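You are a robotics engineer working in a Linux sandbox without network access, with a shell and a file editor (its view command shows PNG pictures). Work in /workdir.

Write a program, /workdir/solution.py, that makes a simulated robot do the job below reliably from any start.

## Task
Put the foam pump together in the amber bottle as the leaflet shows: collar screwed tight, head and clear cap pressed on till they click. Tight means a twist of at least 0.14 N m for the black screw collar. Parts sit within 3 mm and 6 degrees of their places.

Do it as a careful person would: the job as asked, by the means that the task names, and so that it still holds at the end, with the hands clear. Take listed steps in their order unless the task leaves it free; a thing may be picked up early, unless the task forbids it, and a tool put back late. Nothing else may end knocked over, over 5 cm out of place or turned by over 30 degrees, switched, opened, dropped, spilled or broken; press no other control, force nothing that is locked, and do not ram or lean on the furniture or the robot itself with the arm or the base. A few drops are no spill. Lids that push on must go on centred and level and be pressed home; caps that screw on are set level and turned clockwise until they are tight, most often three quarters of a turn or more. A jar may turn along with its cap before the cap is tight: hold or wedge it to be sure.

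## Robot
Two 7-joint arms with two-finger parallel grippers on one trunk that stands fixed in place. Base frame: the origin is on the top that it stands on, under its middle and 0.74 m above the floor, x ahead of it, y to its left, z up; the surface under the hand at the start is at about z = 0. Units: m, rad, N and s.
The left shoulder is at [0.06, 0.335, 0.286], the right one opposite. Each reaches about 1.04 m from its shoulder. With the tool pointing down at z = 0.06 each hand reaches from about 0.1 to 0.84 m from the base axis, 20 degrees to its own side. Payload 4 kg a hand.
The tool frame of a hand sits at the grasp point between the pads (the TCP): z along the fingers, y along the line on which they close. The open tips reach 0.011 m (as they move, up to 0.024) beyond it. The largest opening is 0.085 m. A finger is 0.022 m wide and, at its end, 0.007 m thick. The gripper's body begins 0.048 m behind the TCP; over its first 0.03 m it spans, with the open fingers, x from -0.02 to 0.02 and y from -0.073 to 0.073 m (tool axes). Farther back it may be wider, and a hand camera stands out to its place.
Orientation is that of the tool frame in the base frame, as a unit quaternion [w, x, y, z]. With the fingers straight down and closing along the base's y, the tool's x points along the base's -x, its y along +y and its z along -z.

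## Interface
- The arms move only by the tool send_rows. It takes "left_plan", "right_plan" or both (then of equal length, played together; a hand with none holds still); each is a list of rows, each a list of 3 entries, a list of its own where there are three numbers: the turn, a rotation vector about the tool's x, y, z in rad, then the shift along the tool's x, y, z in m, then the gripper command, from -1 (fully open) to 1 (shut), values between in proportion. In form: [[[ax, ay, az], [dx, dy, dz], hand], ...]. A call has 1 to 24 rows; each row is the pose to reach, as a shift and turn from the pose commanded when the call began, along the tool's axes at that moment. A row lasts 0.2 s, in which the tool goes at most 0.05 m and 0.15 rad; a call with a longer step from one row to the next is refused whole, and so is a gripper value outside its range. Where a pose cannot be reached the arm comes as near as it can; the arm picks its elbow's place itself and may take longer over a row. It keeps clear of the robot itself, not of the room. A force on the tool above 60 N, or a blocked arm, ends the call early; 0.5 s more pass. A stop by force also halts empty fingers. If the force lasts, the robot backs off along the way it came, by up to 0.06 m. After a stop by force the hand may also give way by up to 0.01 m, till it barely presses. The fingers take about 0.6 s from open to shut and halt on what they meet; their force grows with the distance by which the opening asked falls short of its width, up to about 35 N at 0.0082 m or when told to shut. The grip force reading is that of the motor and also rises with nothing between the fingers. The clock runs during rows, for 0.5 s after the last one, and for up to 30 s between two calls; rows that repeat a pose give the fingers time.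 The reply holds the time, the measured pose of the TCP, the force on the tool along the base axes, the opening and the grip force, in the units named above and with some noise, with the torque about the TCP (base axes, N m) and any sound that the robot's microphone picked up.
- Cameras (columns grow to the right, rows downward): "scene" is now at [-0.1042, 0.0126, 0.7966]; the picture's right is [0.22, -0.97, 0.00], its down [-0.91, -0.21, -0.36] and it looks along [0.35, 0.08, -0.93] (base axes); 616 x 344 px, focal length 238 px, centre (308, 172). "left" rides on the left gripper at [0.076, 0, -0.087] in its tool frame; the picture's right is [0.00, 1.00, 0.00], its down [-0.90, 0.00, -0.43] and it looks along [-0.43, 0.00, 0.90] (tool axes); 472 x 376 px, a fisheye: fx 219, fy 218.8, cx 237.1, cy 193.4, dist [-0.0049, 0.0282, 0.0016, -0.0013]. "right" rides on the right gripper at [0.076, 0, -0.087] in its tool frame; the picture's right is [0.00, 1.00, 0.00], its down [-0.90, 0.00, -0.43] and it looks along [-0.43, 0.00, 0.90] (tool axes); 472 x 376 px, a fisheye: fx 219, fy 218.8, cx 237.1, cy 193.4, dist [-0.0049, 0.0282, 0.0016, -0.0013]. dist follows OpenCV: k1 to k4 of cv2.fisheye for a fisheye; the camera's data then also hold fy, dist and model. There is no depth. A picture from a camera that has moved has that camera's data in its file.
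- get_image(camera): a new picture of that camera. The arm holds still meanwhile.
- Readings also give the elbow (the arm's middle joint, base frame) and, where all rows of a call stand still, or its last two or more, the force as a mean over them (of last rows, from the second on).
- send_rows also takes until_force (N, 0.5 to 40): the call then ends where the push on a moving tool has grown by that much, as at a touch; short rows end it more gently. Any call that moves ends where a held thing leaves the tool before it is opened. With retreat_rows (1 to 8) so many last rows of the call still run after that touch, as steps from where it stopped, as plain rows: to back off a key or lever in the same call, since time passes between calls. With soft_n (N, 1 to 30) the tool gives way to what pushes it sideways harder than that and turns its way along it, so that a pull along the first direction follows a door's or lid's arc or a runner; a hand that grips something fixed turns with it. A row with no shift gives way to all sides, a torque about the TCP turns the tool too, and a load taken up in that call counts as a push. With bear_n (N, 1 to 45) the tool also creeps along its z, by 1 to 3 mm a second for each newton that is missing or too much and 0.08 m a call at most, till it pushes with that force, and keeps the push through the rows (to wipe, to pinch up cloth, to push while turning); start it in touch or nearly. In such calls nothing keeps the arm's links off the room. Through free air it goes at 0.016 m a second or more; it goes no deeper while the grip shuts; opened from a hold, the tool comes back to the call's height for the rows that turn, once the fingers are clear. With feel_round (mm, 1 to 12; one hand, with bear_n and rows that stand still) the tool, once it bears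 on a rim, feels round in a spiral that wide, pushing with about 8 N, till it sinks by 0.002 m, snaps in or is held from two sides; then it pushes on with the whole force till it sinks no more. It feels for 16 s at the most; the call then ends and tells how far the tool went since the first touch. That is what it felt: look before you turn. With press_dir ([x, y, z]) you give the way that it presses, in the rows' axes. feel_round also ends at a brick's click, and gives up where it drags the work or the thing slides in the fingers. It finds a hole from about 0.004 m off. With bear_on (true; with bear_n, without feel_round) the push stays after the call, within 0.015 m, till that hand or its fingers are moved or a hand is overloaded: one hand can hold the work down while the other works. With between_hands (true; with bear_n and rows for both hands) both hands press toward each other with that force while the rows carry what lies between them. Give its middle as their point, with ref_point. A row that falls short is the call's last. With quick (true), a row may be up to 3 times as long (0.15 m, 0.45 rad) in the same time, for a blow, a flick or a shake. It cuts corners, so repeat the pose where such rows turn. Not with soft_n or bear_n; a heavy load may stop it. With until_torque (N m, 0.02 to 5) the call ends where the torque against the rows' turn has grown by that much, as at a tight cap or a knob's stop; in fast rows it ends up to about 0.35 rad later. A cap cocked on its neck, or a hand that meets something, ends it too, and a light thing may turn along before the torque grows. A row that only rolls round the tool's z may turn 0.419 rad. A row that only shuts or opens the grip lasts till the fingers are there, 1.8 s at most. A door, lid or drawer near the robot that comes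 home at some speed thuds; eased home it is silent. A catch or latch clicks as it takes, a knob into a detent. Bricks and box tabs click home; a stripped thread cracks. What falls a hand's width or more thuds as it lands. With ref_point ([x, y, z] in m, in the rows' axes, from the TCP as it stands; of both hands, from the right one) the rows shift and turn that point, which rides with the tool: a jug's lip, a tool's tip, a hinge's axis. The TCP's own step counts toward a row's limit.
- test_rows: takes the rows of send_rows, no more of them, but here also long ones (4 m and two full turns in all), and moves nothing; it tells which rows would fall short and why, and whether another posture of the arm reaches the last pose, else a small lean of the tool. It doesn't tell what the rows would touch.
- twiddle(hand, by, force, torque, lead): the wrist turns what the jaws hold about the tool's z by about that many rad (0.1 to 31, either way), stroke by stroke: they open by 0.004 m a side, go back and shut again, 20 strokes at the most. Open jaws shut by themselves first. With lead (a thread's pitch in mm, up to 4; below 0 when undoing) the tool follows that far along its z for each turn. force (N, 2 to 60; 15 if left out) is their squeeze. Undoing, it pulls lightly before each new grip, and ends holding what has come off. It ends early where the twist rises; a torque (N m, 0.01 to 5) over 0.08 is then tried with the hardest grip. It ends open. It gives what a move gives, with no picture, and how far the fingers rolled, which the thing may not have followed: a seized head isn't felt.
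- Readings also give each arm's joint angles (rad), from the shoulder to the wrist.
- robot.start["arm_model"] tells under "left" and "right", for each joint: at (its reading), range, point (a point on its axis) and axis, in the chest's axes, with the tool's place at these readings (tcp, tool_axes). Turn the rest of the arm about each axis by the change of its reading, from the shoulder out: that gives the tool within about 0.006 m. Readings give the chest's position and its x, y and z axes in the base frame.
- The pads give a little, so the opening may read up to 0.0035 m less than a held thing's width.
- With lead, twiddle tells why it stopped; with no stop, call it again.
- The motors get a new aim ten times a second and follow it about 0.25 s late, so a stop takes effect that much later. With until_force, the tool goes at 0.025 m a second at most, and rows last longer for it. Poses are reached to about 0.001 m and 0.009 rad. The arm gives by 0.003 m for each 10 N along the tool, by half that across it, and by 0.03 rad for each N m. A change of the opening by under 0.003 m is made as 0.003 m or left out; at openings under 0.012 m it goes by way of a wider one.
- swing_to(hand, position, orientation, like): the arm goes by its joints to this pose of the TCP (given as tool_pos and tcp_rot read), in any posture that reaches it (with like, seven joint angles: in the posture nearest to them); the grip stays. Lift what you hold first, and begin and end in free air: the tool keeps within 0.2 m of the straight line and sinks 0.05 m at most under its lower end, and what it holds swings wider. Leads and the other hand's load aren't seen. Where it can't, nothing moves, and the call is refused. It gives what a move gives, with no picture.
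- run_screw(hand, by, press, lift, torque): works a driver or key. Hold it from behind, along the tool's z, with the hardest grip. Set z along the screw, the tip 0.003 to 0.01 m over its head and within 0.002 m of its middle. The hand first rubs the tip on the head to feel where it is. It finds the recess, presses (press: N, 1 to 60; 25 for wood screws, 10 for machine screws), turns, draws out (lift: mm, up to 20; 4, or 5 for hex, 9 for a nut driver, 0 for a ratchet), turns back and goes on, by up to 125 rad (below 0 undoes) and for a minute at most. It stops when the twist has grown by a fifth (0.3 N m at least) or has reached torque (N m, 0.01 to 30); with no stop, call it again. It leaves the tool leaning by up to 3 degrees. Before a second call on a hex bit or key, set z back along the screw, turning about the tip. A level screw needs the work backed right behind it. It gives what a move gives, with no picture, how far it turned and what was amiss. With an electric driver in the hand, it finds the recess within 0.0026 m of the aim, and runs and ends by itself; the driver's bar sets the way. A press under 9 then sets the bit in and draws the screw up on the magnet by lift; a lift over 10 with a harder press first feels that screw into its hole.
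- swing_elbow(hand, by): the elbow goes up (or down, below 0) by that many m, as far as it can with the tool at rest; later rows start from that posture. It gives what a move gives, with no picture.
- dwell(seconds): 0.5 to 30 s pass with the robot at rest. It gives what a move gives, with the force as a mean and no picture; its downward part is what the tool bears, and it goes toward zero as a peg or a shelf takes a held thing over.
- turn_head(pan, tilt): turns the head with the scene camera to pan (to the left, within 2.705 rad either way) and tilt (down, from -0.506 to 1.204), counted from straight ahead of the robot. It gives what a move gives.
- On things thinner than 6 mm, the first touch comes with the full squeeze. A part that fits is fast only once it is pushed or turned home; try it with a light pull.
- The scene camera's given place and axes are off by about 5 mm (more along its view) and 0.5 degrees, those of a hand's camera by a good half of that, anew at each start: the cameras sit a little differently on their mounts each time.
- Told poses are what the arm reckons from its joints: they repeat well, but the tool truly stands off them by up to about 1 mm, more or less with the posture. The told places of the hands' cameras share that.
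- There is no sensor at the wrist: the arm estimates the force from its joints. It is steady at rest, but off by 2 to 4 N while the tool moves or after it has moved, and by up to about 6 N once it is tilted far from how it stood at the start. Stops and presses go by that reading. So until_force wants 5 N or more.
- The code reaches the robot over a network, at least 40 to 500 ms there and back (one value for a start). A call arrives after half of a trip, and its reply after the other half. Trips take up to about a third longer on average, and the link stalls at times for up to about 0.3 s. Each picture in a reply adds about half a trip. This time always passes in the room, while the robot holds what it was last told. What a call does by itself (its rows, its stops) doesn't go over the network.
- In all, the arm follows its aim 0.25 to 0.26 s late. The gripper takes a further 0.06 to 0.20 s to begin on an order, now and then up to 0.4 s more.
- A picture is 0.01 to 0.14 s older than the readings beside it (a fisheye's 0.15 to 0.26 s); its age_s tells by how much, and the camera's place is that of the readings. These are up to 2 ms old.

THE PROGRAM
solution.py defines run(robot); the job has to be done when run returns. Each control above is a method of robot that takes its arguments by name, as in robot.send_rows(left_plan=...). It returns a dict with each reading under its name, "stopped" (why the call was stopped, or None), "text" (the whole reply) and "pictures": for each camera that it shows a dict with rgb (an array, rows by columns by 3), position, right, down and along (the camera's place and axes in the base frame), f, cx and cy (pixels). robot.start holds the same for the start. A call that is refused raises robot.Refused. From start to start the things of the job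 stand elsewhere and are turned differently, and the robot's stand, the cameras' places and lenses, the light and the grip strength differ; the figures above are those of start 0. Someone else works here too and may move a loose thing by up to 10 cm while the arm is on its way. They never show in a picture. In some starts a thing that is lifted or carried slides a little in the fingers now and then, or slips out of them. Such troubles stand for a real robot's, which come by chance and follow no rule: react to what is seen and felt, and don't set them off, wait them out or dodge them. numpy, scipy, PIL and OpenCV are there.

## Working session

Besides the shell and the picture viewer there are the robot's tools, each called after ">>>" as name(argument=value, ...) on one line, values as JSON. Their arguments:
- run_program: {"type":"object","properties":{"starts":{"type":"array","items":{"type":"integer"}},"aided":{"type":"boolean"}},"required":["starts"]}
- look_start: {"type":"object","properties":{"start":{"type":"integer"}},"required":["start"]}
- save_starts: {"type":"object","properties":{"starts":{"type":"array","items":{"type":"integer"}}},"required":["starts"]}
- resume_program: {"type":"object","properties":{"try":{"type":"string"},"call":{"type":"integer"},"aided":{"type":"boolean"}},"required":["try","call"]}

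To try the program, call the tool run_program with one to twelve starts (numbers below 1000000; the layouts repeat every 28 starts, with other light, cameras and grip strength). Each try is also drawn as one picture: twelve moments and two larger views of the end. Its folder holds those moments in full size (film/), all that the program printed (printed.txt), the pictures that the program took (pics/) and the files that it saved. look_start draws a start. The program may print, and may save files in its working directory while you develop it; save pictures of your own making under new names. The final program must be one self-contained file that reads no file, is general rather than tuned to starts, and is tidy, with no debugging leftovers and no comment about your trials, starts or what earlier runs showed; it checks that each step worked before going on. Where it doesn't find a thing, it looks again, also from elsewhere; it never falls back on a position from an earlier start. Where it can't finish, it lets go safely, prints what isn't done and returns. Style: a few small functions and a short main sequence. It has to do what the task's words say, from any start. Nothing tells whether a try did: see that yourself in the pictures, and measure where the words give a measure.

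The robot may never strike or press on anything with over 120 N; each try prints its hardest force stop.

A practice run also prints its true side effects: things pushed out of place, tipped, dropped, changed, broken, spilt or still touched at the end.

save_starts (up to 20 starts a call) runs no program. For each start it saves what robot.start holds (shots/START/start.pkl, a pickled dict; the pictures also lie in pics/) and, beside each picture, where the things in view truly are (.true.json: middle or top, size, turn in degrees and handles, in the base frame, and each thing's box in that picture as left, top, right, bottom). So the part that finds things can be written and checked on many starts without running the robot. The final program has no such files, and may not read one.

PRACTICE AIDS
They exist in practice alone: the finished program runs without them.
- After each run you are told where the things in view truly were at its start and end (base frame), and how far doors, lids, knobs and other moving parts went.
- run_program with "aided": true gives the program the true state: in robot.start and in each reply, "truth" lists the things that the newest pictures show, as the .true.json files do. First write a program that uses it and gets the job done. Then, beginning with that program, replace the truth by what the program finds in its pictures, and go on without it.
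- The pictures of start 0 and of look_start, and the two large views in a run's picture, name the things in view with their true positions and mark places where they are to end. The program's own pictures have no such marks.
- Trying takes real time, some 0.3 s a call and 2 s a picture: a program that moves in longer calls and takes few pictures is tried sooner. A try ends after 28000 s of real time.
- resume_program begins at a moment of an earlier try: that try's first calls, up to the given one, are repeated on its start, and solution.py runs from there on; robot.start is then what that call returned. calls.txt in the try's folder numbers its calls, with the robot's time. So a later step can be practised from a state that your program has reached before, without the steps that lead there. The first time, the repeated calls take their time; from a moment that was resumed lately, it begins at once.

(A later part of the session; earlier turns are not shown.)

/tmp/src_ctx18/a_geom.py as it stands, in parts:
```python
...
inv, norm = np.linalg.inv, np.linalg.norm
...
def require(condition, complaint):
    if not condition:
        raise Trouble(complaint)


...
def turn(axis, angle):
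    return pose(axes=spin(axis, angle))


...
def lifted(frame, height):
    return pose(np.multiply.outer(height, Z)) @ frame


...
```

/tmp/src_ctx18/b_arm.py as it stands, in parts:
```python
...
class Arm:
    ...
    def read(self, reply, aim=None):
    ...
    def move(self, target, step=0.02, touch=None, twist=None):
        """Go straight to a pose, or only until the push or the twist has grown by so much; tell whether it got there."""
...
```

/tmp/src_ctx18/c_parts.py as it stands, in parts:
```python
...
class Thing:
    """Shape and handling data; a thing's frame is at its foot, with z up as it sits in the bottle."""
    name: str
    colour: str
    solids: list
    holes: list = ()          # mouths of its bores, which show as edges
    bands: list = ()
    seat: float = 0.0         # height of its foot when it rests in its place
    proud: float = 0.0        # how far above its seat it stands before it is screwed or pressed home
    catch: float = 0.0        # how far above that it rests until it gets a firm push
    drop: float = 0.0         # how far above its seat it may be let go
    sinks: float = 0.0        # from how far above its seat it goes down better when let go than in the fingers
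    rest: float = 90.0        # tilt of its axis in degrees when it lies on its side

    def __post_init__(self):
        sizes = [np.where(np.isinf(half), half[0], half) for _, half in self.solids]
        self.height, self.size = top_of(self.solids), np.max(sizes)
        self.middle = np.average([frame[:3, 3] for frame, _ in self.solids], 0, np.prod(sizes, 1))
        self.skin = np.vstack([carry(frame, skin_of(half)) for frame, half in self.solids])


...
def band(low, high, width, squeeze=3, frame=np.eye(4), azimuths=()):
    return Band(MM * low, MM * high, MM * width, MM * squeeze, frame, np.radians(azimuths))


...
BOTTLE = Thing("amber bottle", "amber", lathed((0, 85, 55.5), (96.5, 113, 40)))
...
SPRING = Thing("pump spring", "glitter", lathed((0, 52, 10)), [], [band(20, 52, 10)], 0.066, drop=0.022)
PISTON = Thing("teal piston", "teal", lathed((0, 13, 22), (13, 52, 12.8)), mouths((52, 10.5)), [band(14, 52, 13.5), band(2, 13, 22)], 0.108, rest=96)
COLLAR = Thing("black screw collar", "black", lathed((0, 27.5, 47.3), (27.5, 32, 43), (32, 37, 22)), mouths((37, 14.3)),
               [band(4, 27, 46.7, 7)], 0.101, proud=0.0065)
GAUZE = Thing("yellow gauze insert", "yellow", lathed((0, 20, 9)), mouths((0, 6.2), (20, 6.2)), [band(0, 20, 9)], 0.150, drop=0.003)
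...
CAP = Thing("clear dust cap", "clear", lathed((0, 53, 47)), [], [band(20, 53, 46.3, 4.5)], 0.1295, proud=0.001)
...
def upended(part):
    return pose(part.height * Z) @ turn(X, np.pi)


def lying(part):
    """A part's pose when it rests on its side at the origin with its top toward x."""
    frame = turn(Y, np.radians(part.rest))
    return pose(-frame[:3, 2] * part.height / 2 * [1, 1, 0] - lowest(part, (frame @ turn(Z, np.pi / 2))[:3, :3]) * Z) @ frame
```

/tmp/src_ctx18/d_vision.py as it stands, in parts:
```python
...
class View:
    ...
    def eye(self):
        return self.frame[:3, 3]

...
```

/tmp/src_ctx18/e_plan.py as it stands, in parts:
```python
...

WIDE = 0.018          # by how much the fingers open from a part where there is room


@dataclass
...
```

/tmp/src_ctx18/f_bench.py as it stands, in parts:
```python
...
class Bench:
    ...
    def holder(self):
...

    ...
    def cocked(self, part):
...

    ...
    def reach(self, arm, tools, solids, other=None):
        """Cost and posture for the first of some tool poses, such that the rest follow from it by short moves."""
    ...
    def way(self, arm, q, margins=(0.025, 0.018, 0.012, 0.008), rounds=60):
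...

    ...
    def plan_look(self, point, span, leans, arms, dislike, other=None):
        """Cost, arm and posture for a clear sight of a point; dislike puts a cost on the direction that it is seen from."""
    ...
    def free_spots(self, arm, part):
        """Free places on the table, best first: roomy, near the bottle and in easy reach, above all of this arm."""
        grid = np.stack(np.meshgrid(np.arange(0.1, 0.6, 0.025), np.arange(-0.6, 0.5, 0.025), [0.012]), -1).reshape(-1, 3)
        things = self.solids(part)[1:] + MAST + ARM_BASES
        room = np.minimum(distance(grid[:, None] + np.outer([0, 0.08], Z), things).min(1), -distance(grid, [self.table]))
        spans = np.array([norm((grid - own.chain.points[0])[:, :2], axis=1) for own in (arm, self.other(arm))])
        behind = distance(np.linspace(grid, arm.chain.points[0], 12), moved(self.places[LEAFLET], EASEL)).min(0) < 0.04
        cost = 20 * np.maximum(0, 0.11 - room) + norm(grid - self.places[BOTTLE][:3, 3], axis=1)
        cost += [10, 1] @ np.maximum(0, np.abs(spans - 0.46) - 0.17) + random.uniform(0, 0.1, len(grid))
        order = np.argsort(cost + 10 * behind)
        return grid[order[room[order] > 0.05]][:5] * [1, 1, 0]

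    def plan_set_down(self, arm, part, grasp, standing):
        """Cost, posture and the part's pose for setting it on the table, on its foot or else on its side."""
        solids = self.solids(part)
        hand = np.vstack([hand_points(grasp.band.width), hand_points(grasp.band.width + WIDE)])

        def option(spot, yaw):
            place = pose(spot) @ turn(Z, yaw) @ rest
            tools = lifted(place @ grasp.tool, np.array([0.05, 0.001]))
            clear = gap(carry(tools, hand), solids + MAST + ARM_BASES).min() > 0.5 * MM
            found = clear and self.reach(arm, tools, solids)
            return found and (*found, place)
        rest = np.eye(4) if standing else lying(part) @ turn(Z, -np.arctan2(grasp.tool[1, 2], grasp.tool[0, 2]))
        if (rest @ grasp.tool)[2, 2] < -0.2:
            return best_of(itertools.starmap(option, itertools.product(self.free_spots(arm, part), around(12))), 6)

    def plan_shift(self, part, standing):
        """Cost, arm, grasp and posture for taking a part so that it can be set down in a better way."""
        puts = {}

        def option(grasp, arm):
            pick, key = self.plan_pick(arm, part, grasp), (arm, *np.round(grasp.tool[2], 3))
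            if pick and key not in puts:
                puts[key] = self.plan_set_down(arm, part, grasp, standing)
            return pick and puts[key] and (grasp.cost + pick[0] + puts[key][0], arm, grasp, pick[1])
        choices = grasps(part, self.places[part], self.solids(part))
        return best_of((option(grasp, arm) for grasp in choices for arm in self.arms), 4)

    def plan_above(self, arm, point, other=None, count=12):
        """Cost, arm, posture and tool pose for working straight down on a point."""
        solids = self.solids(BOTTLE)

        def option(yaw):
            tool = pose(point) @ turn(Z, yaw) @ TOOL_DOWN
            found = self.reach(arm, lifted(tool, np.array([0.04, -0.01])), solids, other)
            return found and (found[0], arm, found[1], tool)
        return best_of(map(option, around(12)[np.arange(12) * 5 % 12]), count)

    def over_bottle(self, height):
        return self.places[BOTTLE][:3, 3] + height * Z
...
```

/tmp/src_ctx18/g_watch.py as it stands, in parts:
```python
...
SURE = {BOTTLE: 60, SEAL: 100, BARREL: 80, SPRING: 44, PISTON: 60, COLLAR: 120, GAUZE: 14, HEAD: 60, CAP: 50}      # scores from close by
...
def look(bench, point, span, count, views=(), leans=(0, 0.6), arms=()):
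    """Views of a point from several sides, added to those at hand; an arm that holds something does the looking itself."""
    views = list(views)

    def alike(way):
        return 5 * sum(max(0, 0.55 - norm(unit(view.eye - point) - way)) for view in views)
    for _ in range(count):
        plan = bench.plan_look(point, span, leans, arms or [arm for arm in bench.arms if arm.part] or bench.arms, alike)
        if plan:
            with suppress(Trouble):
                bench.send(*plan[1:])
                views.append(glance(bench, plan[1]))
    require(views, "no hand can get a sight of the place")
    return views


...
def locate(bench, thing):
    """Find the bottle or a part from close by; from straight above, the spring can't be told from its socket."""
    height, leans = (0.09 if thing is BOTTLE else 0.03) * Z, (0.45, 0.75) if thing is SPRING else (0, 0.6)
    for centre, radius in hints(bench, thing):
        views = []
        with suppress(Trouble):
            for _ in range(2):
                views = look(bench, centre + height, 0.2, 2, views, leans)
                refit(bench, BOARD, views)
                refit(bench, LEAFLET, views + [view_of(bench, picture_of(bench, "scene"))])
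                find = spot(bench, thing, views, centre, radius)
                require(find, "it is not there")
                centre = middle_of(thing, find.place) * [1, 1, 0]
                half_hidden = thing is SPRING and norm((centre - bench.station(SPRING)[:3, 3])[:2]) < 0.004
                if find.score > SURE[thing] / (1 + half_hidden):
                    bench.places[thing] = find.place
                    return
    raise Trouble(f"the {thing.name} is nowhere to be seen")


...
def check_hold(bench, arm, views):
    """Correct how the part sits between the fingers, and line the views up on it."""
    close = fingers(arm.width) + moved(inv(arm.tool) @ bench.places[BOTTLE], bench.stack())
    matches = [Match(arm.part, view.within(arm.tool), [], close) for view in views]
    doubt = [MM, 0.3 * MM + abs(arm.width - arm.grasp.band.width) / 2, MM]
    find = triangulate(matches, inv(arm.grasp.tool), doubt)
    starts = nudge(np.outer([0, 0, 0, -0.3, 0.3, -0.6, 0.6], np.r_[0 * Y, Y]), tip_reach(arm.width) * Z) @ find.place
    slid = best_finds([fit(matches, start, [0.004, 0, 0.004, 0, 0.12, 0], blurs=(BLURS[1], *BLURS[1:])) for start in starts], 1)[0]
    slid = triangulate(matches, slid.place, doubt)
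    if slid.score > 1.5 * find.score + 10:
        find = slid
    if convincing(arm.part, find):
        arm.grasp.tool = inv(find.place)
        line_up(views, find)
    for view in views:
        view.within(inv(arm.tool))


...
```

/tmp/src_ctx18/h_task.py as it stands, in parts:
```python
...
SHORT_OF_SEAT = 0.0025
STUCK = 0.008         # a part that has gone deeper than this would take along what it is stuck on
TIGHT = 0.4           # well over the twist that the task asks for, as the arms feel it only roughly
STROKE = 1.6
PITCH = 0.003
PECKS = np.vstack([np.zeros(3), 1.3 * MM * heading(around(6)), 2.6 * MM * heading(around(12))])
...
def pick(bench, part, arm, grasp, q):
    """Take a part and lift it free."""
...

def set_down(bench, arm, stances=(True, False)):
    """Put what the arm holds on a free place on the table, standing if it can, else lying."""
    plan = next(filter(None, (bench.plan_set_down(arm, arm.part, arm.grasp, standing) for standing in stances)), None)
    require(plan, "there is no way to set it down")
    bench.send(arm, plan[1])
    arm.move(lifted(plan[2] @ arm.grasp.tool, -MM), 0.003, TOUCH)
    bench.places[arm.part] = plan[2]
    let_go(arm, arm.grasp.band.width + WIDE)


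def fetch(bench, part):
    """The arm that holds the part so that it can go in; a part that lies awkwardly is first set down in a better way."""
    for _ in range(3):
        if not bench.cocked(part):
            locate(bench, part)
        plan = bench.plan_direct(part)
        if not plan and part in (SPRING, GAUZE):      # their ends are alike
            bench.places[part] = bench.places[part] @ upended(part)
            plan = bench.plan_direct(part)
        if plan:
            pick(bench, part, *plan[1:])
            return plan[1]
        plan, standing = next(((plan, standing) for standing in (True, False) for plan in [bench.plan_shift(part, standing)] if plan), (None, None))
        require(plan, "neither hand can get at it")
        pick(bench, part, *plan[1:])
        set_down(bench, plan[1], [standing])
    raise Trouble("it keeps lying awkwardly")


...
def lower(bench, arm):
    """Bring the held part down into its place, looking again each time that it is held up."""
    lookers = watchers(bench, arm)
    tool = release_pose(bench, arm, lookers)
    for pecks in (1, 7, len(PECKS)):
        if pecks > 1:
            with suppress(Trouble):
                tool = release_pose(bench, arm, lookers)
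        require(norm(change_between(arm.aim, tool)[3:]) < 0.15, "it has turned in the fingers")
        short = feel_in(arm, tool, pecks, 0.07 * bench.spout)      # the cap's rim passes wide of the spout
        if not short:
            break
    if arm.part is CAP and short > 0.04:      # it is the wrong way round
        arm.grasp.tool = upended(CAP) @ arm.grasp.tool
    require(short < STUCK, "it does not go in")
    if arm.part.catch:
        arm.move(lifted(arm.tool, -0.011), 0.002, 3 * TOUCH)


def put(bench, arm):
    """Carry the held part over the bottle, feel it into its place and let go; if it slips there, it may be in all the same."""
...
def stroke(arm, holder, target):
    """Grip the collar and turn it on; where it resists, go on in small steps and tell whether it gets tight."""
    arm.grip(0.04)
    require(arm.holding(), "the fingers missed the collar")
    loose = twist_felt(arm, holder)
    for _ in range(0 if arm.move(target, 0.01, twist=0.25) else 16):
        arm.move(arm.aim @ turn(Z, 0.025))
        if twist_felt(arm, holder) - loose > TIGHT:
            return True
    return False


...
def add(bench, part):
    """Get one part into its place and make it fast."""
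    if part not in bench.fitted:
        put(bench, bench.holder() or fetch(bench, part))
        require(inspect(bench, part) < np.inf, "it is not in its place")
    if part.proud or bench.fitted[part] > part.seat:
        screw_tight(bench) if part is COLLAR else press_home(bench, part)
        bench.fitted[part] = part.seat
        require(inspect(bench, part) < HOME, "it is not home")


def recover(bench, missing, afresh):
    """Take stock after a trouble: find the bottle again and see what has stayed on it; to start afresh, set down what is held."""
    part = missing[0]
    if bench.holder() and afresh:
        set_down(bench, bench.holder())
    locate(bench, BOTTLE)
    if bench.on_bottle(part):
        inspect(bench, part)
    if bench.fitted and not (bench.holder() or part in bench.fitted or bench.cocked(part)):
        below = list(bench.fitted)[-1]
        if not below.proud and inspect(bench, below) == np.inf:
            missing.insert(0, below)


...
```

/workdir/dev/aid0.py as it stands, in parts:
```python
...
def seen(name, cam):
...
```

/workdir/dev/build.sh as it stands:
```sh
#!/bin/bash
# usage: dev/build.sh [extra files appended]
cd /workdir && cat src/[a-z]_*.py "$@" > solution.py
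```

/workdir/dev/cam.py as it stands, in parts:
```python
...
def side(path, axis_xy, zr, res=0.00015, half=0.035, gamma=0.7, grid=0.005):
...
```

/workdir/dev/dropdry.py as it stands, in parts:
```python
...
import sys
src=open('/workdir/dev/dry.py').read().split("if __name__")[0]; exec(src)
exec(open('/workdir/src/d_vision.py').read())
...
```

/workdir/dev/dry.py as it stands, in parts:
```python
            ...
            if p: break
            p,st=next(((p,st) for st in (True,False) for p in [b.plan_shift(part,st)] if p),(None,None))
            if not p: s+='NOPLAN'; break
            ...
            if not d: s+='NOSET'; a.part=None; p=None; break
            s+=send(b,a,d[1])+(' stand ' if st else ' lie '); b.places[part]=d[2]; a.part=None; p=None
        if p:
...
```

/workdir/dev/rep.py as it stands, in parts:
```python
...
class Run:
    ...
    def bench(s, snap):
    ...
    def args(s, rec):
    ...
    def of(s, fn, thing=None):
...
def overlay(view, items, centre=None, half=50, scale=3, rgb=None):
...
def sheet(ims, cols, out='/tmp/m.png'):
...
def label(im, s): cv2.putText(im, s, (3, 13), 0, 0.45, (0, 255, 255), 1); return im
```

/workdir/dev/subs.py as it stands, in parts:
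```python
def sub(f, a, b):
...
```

```bash
cd /workdir; cat > /tmp/e.py <<'EOF'
exec(open('/workdir/dev/subs.py').read())
F, G, H, C = 'src/f_bench.py', 'src/g_watch.py', 'src/h_task.py', 'src/c_parts.py'
# set-down spots on the bottle's side of the leaflet
sub(F, "np.linspace(grid, arm.chain.points[0], 12)", "np.linspace(grid, self.over_bottle(0), 12)")
# stances for setting down
sub(F, '''    def plan_set_down(self, arm, part, grasp, standing):
        """Cost, posture and the part's pose for setting it on the table, on its foot or else on its side."""''',
 '''    def plan_set_down(self, arm, part, grasp, stance):
        """Cost, posture and the part's pose for setting it on the table on its foot, its side or its top."""''')
sub(F, '''        rest = np.eye(4) if standing else lying(part) @ turn(Z, -np.arctan2(grasp.tool[1, 2], grasp.tool[0, 2]))
''', '''        rest = {"foot": np.eye(4), "side": lying(part) @ turn(Z, -np.arctan2(grasp.tool[1, 2], grasp.tool[0, 2])), "top": upended(part)}[stance]
''')
sub(F, "def plan_shift(self, part, standing):", "def plan_shift(self, part, stance):")
sub(F, "puts[key] = self.plan_set_down(arm, part, grasp, standing)", "puts[key] = self.plan_set_down(arm, part, grasp, stance)")
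sub(H, '''def set_down(bench, arm, stances=(True, False)):
    """Put what the arm holds on a free place on the table, standing if it can, else lying."""
    plan = next(filter(None, (bench.plan_set_down(arm, arm.part, arm.grasp, standing) for standing in stances)), None)''',
'''def set_down(bench, arm, stances=("foot", "side", "top")):
    """Put what the arm holds on a free place on the table, in the first of the stances that the hand can give it."""
    plan = next(filter(None, (bench.plan_set_down(arm, arm.part, arm.grasp, stance) for stance in stances)), None)''')
sub(H, '''        plan, standing = next(((plan, standing) for standing in (True, False) for plan in [bench.plan_shift(part, standing)] if plan), (None, None))
        require(plan, "neither hand can get at it")
        pick(bench, part, *plan[1:])
        set_down(bench, plan[1], [standing])''', '''        plan, stance = next(((plan, stance) for stance in ("foot", "side") for plan in [bench.plan_shift(part, stance)] if plan), (None, None))
        require(plan, "neither hand can get at it")
        pick(bench, part, *plan[1:])
        set_down(bench, plan[1], [stance])''')
sub(G, '''                if find.score > SURE[thing] / (1 + half_hidden):
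                    bench.places[thing] = find.place
''', '''                if find.score > SURE[thing] / (1 + half_hidden):
                    reversed_cap = thing is CAP and find.place[:3, 2] @ bench.places.get(CAP, find.place)[:3, 2] < -0.5      # its ends look alike
                    bench.places[thing] = find.place @ upended(CAP) if reversed_cap else find.place
''')
# look from farther off where there is no room close by
sub(G, '''    for _ in range(count):
        plan = bench.plan_look(point, span, leans, arms or [arm for arm in bench.arms if arm.part] or bench.arms, alike)
''', '''    arms = arms or [arm for arm in bench.arms if arm.part] or bench.arms
    for _ in range(count):
        plan = bench.plan_look(point, span, leans, arms, alike) or not views and bench.plan_look(point, span + 0.08, leans, arms, alike)
''')
sub(G, "if slid.score > 1.5 * find.score + 10:", "if slid.score > 1.1 * find.score + 24:")
# parts that jam on the way in
sub(C, '''    rest: float = 90.0 ''', '''    stuck: float = 0.008      # from how far above its seat lifting it would take along what it is stuck on
    rest: float = 90.0 ''')
sub(C, "[band(14, 52, 13.5), band(2, 13, 22)], 0.108, rest=96)", "[band(14, 52, 13.5), band(2, 13, 22)], 0.108,\n               stuck=0.016, rest=96)")
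sub(C, "0.101, proud=0.0065)", "0.101, proud=0.0065, stuck=0.0195)")
sub(H, "STUCK = 0.008         # a part that has gone deeper than this would take along what it is stuck on\n", "")
sub(H, '''        if not short:
            break
''', '''        if not short or pecks > 1 and short < arm.part.stuck:
            break
''')
sub(H, 'require(short < STUCK, "it does not go in")', 'require(short < arm.part.stuck, "it does not go in")')
# fetch and recover
sub(H, '''is first set down in a better way."""
    for _ in range(3):
''', '''is first set down in a better way."""
    for arm in bench.arms:
        if arm.part is part:
            return arm
        if arm.part:
            set_down(bench, arm)
    for _ in range(3):
''')
sub(H, "put(bench, bench.holder() or fetch(bench, part))", "put(bench, fetch(bench, part))")
sub(H, '''    if bench.fitted and not (bench.holder() or part in bench.fitted or bench.cocked(part)):
''', '''    if bench.cocked(part):
        fetch(bench, part)
    if bench.fitted and part not in bench.fitted:
''')
# room for the strokes
sub(F, '''    def plan_above(self, arm, point, other=None, count=12):
        """Cost, arm, posture and tool pose for working straight down on a point."""''', '''    def plan_above(self, arm, point, other=None, count=12):
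        """Cost, arm, posture and tool pose for working straight down on a point; beside the other arm's hold, with room for strokes."""''')
sub(F, '''            found = self.reach(arm, lifted(tool, np.array([0.04, -0.01])), solids, other)
''', '''            strokes = [] if other is None else tool @ turn(Z, STROKE * np.array([-0.5, 0, 0.6]))
            found = self.reach(arm, [lifted(tool, 0.04), lifted(tool, -0.01), *strokes], solids, other)
''')
sub(H, "STROKE = 1.6\n", "")
sub('src/e_plan.py', "WIDE = 0.018          # by how much the fingers open from a part where there is room\n", "WIDE = 0.018          # by how much the fingers open from a part where there is room\nSTROKE = 1.6          # by how much the hand turns the collar with one grip\n")
sub(H, '''    for _ in range(0 if arm.move(target, 0.01, twist=0.25) else 16):
''', '''    arm.move(target, 0.01, twist=0.25)
    for _ in range(16 if arm.reply["stopped"] else 0):
''')
for f in ('dev/dry.py', 'dev/dropdry.py'):
    sub(f, "for st in (True,False)", "for st in ('foot','side')"); sub(f, "(' stand ' if st else ' lie ')", "' '+st+' '")
EOF
python3 /tmp/e.py; grep -n "def on_bottle" -A6 src/f_bench.py; time dev/par.sh dev/dry.py 4 5 9 10 11 12 15 0 1 2 3 14 | cut -c1-420
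```

```text
34:    def on_bottle(self, part):
35-        return part in self.fitted or not self.holder() and norm(self.whereabouts(part) - self.whereabouts(BOTTLE)) < 0.035
36-
37-    def cocked(self, part):
38-        return part in self.places and self.on_bottle(part)
39-
40-    def clicked(self):
0 26s  | seal:r10 g4.4 op5 | barr:l28 g2.8 op9 | spri:r10 g1.0 op9 | pist:r14 g0.1 op9 | coll:r47 g0.1 op9 hold l bk4 sh30 base 217 c2.4 lk150 | inse:l9 g0.5 op9 | head:l20 g2.7 op9 side l24 g1.8 op9 | cap:r46 g0.2 op9
1 18s  | seal:r10 g4.4 op5 | barr:r28 g2.3 op9 | spri:r10 g1.0 op9 | pist:r14 g0.1 op9 | coll:r47 g0.1 op9 hold l bk4 sh30 base 230 c2.7 lk152 | inse:l9 g0.5 op9 | head:l20 g1.1 op9 | cap:r46 g0.2 op9
2 27s  | seal:r10 g4.4 op5 | barr:l28 g2.3 op9 | spri:r10 g1.0 op9 | pist:r14 g0.1 op9 | coll:r47 g0.1 op9 hold l bk4 sh30 base 220 c2.5 lk152 | inse:l9 g0.5 op9 | head:l30 g1.1 op9 side l24 g0.7 op9 | cap:r46 g0.1 op9
3 25s  | seal:r10 g4.4 op5 | barr:r28 g2.3 op9 | spri:r10 g1.0 op9 | pist:r14 g0.1 op9 | coll:r47 g0.1 op9 hold r bk4 sh0 base 231 c3.1 lk303 | inse:l9 g0.5 op9 | head:l20 g2.5 op9 side r24 g0.7 op9 | cap:l46 g0.2 op9
4 37s  | seal:l10 g4.4 op5 | barr:r28 g2.3 op9 | spri:r10 g1.7 op9 | pist:r14 g0.1 op9 | coll:l47 g0.2 op9 hold r bk4 sh90 base 236 c3.1 lk158 | inse:r9 g0.5 op9 | head:r24 g1.5 op9 side r24 g0.9 op9 | cap:l46 g0.2 op9
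5 22s  | seal:l10 g4.4 op5 | barr:l28 g2.4 op9 | spri:l10 g1.7 op9 | pist:l22 g1.6 op4 side r14 g1.6 op9 | coll:l47 g0.1 op9 hold r bk4 sh60 base 218 c2.8 lk142 | inse:r9 g0.5 op9 | head:r30 g2.2 op9 | cap:l46 g0.2 op9
9 15s  | seal:l10 g4.4 op5 | barr:r28 g2.3 op9 | spri:l10 g1.7 op9 | pist:l14 g0.1 op9 | coll:l47 g0.1 op9 hold r bk7 sh90 base 231 c3.4 lk153 | inse:r9 g0.5 op9 | head:r20 g1.1 op9 | cap:l46 g0.2 op9
10 35s  | seal:l10 g4.4 op5 | barr:l28 g2.4 op9 | spri:l10 g1.7 op9 | pist:l14 g0.1 op9 | coll:l47 g0.1 op9 hold r bk4 sh90 base 232 c3.2 lk154 | inse:r9 g0.5 op9 | head:r24 g2.1 op4 side r20 g1.1 op9 | cap:l46 g0.2 op9
11 15s  | seal:l10 g4.4 op5 | barr:r28 g2.3 op9 | spri:l10 g1.7 op9 | pist:l14 g0.3 op9 | coll:l47 g0.2 op9 hold r bk4 sh60 base 222 c2.7 lk145 | inse:r9 g0.5 op9 | head:r20 g2.5 op4 | cap:r46 g0.2 op9
12 17s  | seal:l10 g4.4 op5 | barr:l28 g2.4 op9 | spri:r10 g1.7 op9 | pist:l14 g0.1 op9 | coll:l47 g0.1 op9 hold r bk4 sh60 base 224 c2.6 lk147 | inse:r9 g0.5 op9 | head:r20 g1.6 op9 | cap:r46 g0.2 op9
14 16s  | seal:r10 g4.4 op5 | barr:r28 g1.4 op9 | spri:r10 g1.0 op9 | pist:r14 g0.1 op9 | coll:r47 g0.1 op9 hold l bk4 sh30 base 214 c2.9 lk147 | inse:l9 g0.5 op9 | head:l20 g1.1 op9 | cap:r46 g0.2 op9
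15 16s  | seal:l10 g4.4 op5 | barr:r28 g2.3 op9 | spri:l10 g1.7 op9 | pist:l14 g0.1 op9 | coll:l47 g0.1 op9 hold r bk4 sh90 base 240 c3.2 lk161 | inse:r9 g0.5 op9 | head:r20 g1.2 op9 | cap:l46 g0.2 op9
real	2m24.005s
user	4m28.207s
sys	0m1.011s
```

```bash
cd /workdir; dev/build.sh; python3 -c "import ast;ast.parse(open('solution.py').read())"; wc solution.py
```

```text
 1776 12096 94804 solution.py
```

>>> run_program(starts=[84,117])

```text
start 84: the program ran to its end; ended at 1289 s after 466 calls; force stops 0; side effects: none; picture: runs/076_start84/film.png
truly, at the start (base frame, m): amber bottle middle [0.168, 0.183, 0.057], turned -71.0 degrees; neck seal middle [0.112, 0.015, 0.026], turned -90.0 degrees; pump barrel middle [0.208, -0.236, 0.016], turned -108.0 degrees; pump spring middle [0.112, -0.055, 0.035], turned -90.0 degrees; teal piston middle [0.208, 0.049, 0.035], turned 17.0 degrees; yellow gauze insert middle [0.112, -0.125, 0.031], turned -90.0 degrees; black screw collar middle [0.192, -0.055, 0.028], turned -90.0 degrees; white pump head middle [0.114, -0.262, 0.015], turned -71.0 degrees; clear dust cap middle [0.192, -0.125, 0.036], turned -90.0 degrees; leaflet middle [0.406, 0.17, 0.133], turned -99.0 degrees; pump drying board middle [0.152, -0.09, 0.047], turned -90.0 degrees
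truly, at the end (base frame, m): amber bottle middle [0.165, 0.183, 0.057], turned -73.0 degrees; black screw collar middle [0.165, 0.183, 0.119], turned -179.0 degrees; white pump head middle [0.162, 0.182, 0.161], turned -84.0 degrees; clear dust cap middle [0.165, 0.183, 0.156], turned -60.0 degrees
The pump is put together.

start 117: the program ran to its end; ended at 1319 s after 504 calls; force stops 0; side effects: none; picture: runs/076_start117/film.png
truly, at the start (base frame, m): amber bottle middle [0.166, -0.217, 0.057], turned -41.0 degrees; neck seal middle [0.193, -0.338, 0.026], turned -49.0 degrees; pump barrel middle [0.391, -0.444, 0.072], turned -49.0 degrees; pump spring middle [0.239, -0.39, 0.035], turned -49.0 degrees; teal piston middle [0.211, -0.232, 0.009], turned 21.0 degrees; black screw collar middle [0.329, -0.306, 0.025], turned 82.0 degrees; white pump head middle [0.258, -0.421, 0.02], turned -122.0 degrees; clear dust cap middle [0.345, -0.391, 0.036], turned -49.0 degrees; leaflet middle [0.299, 0.044, 0.133], turned -49.0 degrees; pump drying board middle [0.292, -0.391, 0.047], turned -49.0 degrees
truly, at the end (base frame, m): amber bottle middle [0.162, -0.216, 0.057], turned -44.0 degrees; black screw collar middle [0.162, -0.216, 0.119], turned -71.0 degrees; white pump head middle [0.16, -0.219, 0.161], turned -23.0 degrees; clear dust cap middle [0.162, -0.216, 0.156], turned -165.0 degrees; leaflet middle [0.299, 0.044, 0.133], turned -49.0 degrees
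The pump is put together.
```

View /workdir/runs/076_start117/film.png

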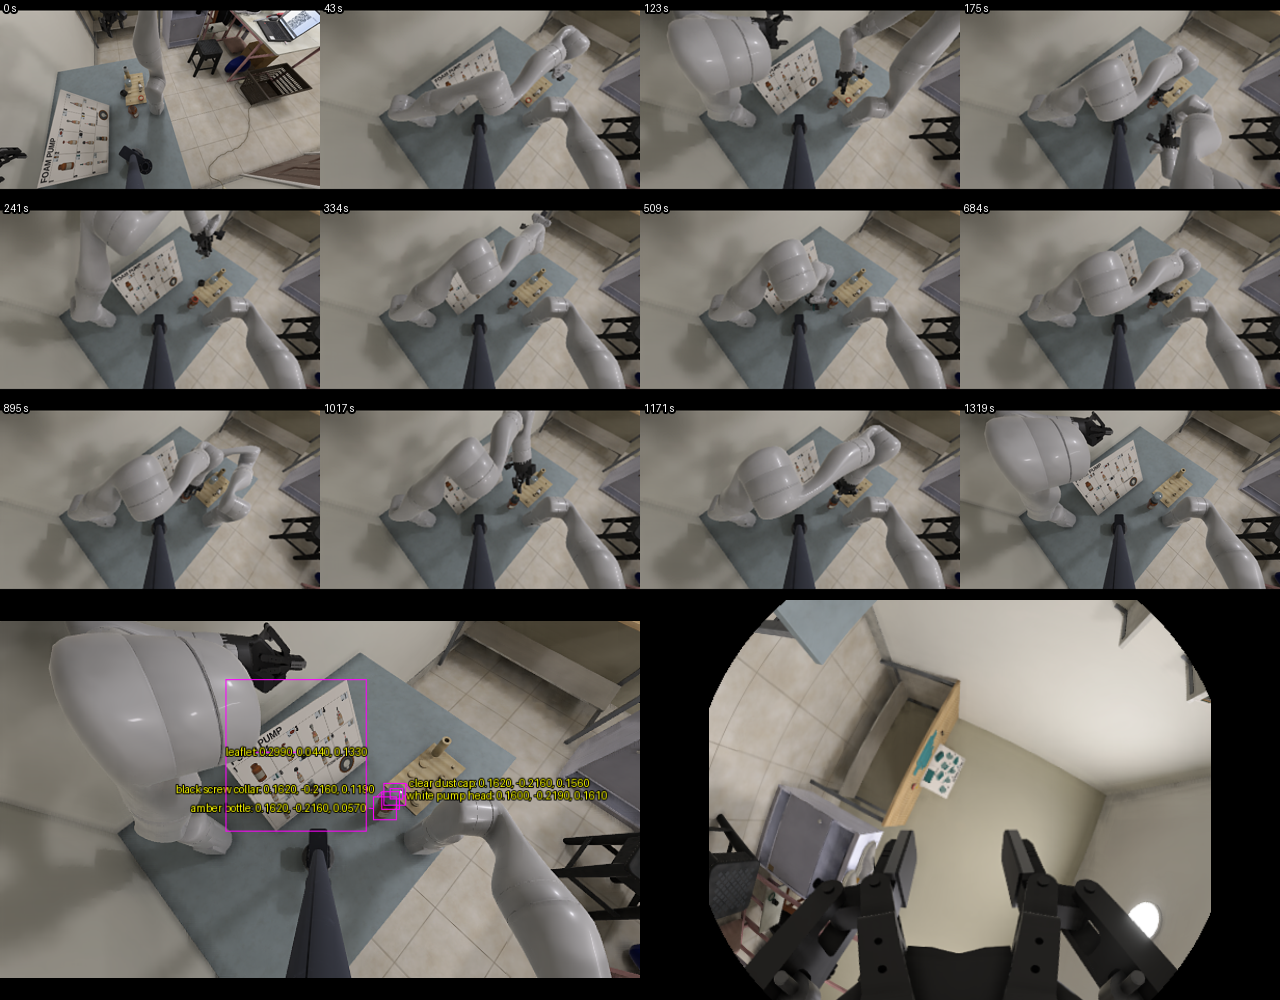

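```bash
cd /workdir; ls runs/076_start117 runs/076_start117/film
```

```text
runs/076_start117:
calls.txt
film
film.png
pics
printed.txt
solution.py

runs/076_start117/film:
00_0s.png
01_43s.png
02_123s.png
03_175s.png
04_241s.png
05_334s.png
06_509s.png
07_684s.png
08_895s.png
09_1017s.png
10_1171s.png
11_1319s.png
```

```bash
cd /workdir; ls pics | head -30; ls start0/pics; ls -d runs/00* | head -20; ls runs/004*/ runs/004*/pics 2>/dev/null | head -30
```

```text
a.png
b.png
c.png
d.png
m.png
m0.png
m1.png
m2.png
000_left.json
000_left.png
000_right.json
000_right.png
000_scene.json
000_scene.png
runs/003_start5
runs/004_start0
runs/005_start0
runs/006_start24
runs/007_start24
runs/008_start24
runs/009_start24
runs/004_start0/:
calls.txt
film.png
printed.txt
solution.py
```

```bash
cd /workdir; ls runs | head -12; for d in runs/00[1-3]*; do echo $d; ls $d/pics | tr '\n' ' '; done; python3 -c "
import cv2,glob
for f in glob.glob('pics/*.png'): print(f, cv2.imread(f).shape)"
```

```text
003_start5
004_start0
005_start0
006_start24
007_start24
008_start24
009_start24
010_start24
011_start24
012_start24
013_start24
014_start24
runs/003_start5
000_scene.png pics/m2.png (1032, 1848, 3)
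pics/m0.png (1032, 1848, 3)
pics/a.png (700, 1870, 3)
pics/c.png (1504, 1888, 3)
pics/m1.png (1032, 1848, 3)
pics/d.png (1504, 1888, 3)
pics/m.png (500, 1500, 3)
pics/b.png (500, 1800, 3)
```

View /workdir/pics/c.png

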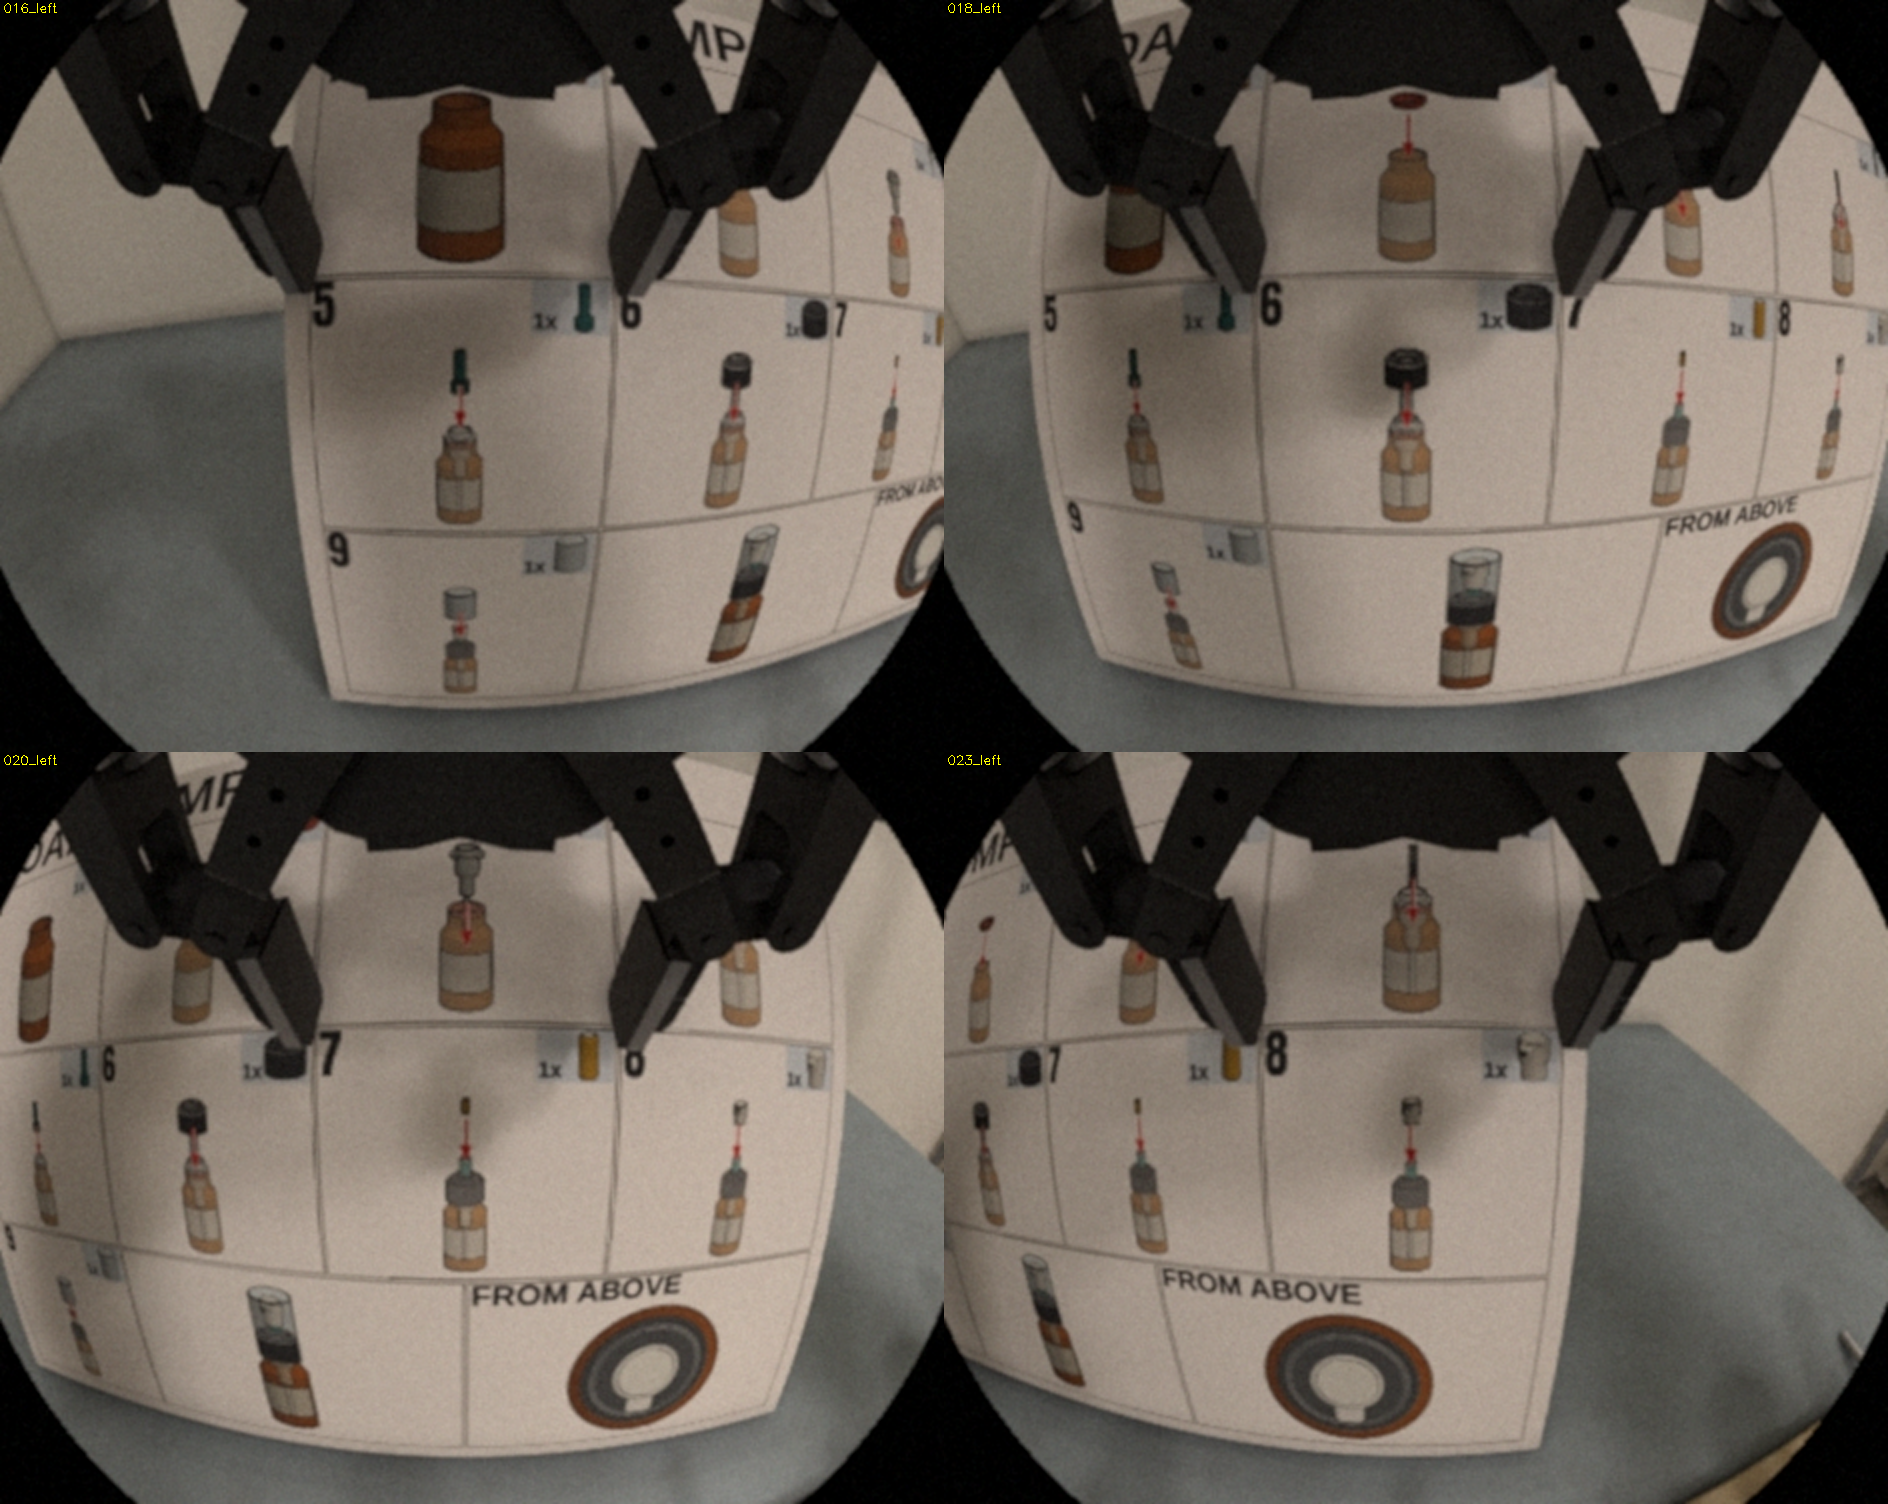

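```bash
cd /workdir; cat > /tmp/b.py <<'EOF'
exec(open('/workdir/dev/rep.py').read())
r = Run('075_start67'); ims = []; seen = []
for rec in r.of('confirm', BOTTLE) + r.of('spot', BOTTLE):
    a = r.args(rec); b, views = a[0], a[2]; t = rec['truth'][BOTTLE.name]; c = np.array(t['centre'])
    for v in views:
        d = v.eye - c; az = (np.degrees(np.arctan2(d[1], d[0])) - t['yaw']) % 360; el = np.degrees(np.arctan2(d[2], norm(d[:2])))
        if el < 62 and norm(d) < .33 and all(abs(az - s) > 18 for s in seen):
            seen.append(az); ims.append((az, label(overlay(v, [], c, 50, 3), 'az %.0f el %.0f' % (az, el))))
ims.sort(key=lambda x: x[0]); sheet([i for _, i in ims][:12], 4); print(sorted(seen))
EOF
python3 /tmp/b.py
```

```text
[np.float64(26.098021032765267), np.float64(48.17531491763615), np.float64(69.76338068665751), np.float64(93.79665592807393), np.float64(125.74409457622329), np.float64(148.7243288859798), np.float64(279.27786625490535), np.float64(350.95163353823773)]
```

View /tmp/m.png

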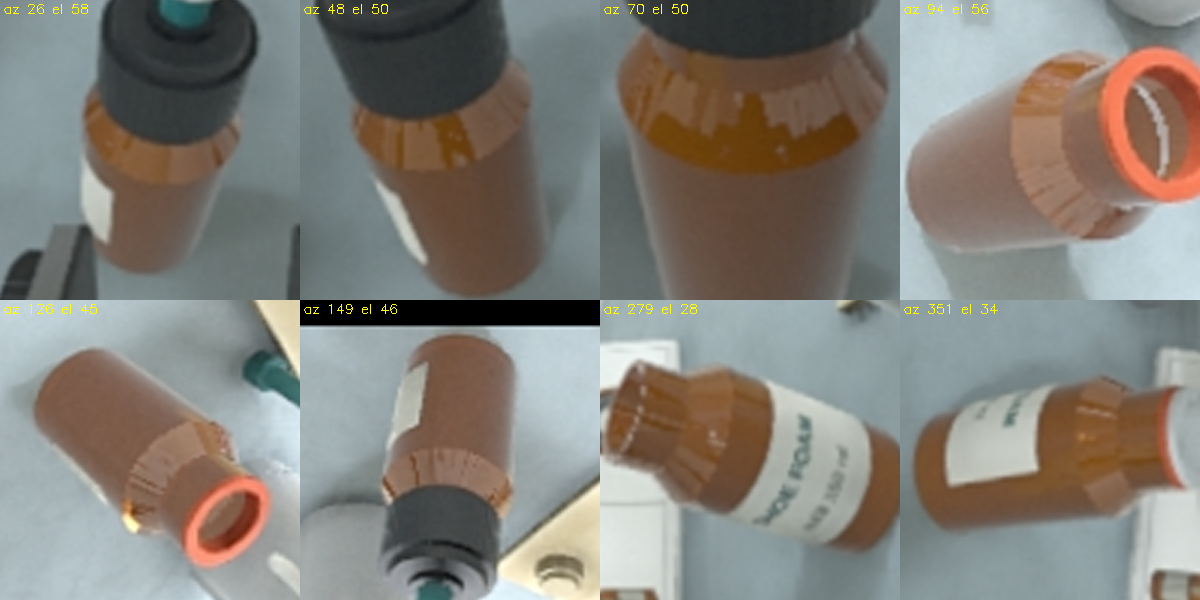

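```bash
cd /workdir; dev/build.sh dev/aid.py dev/hook.py
```

```text
(no output)
```

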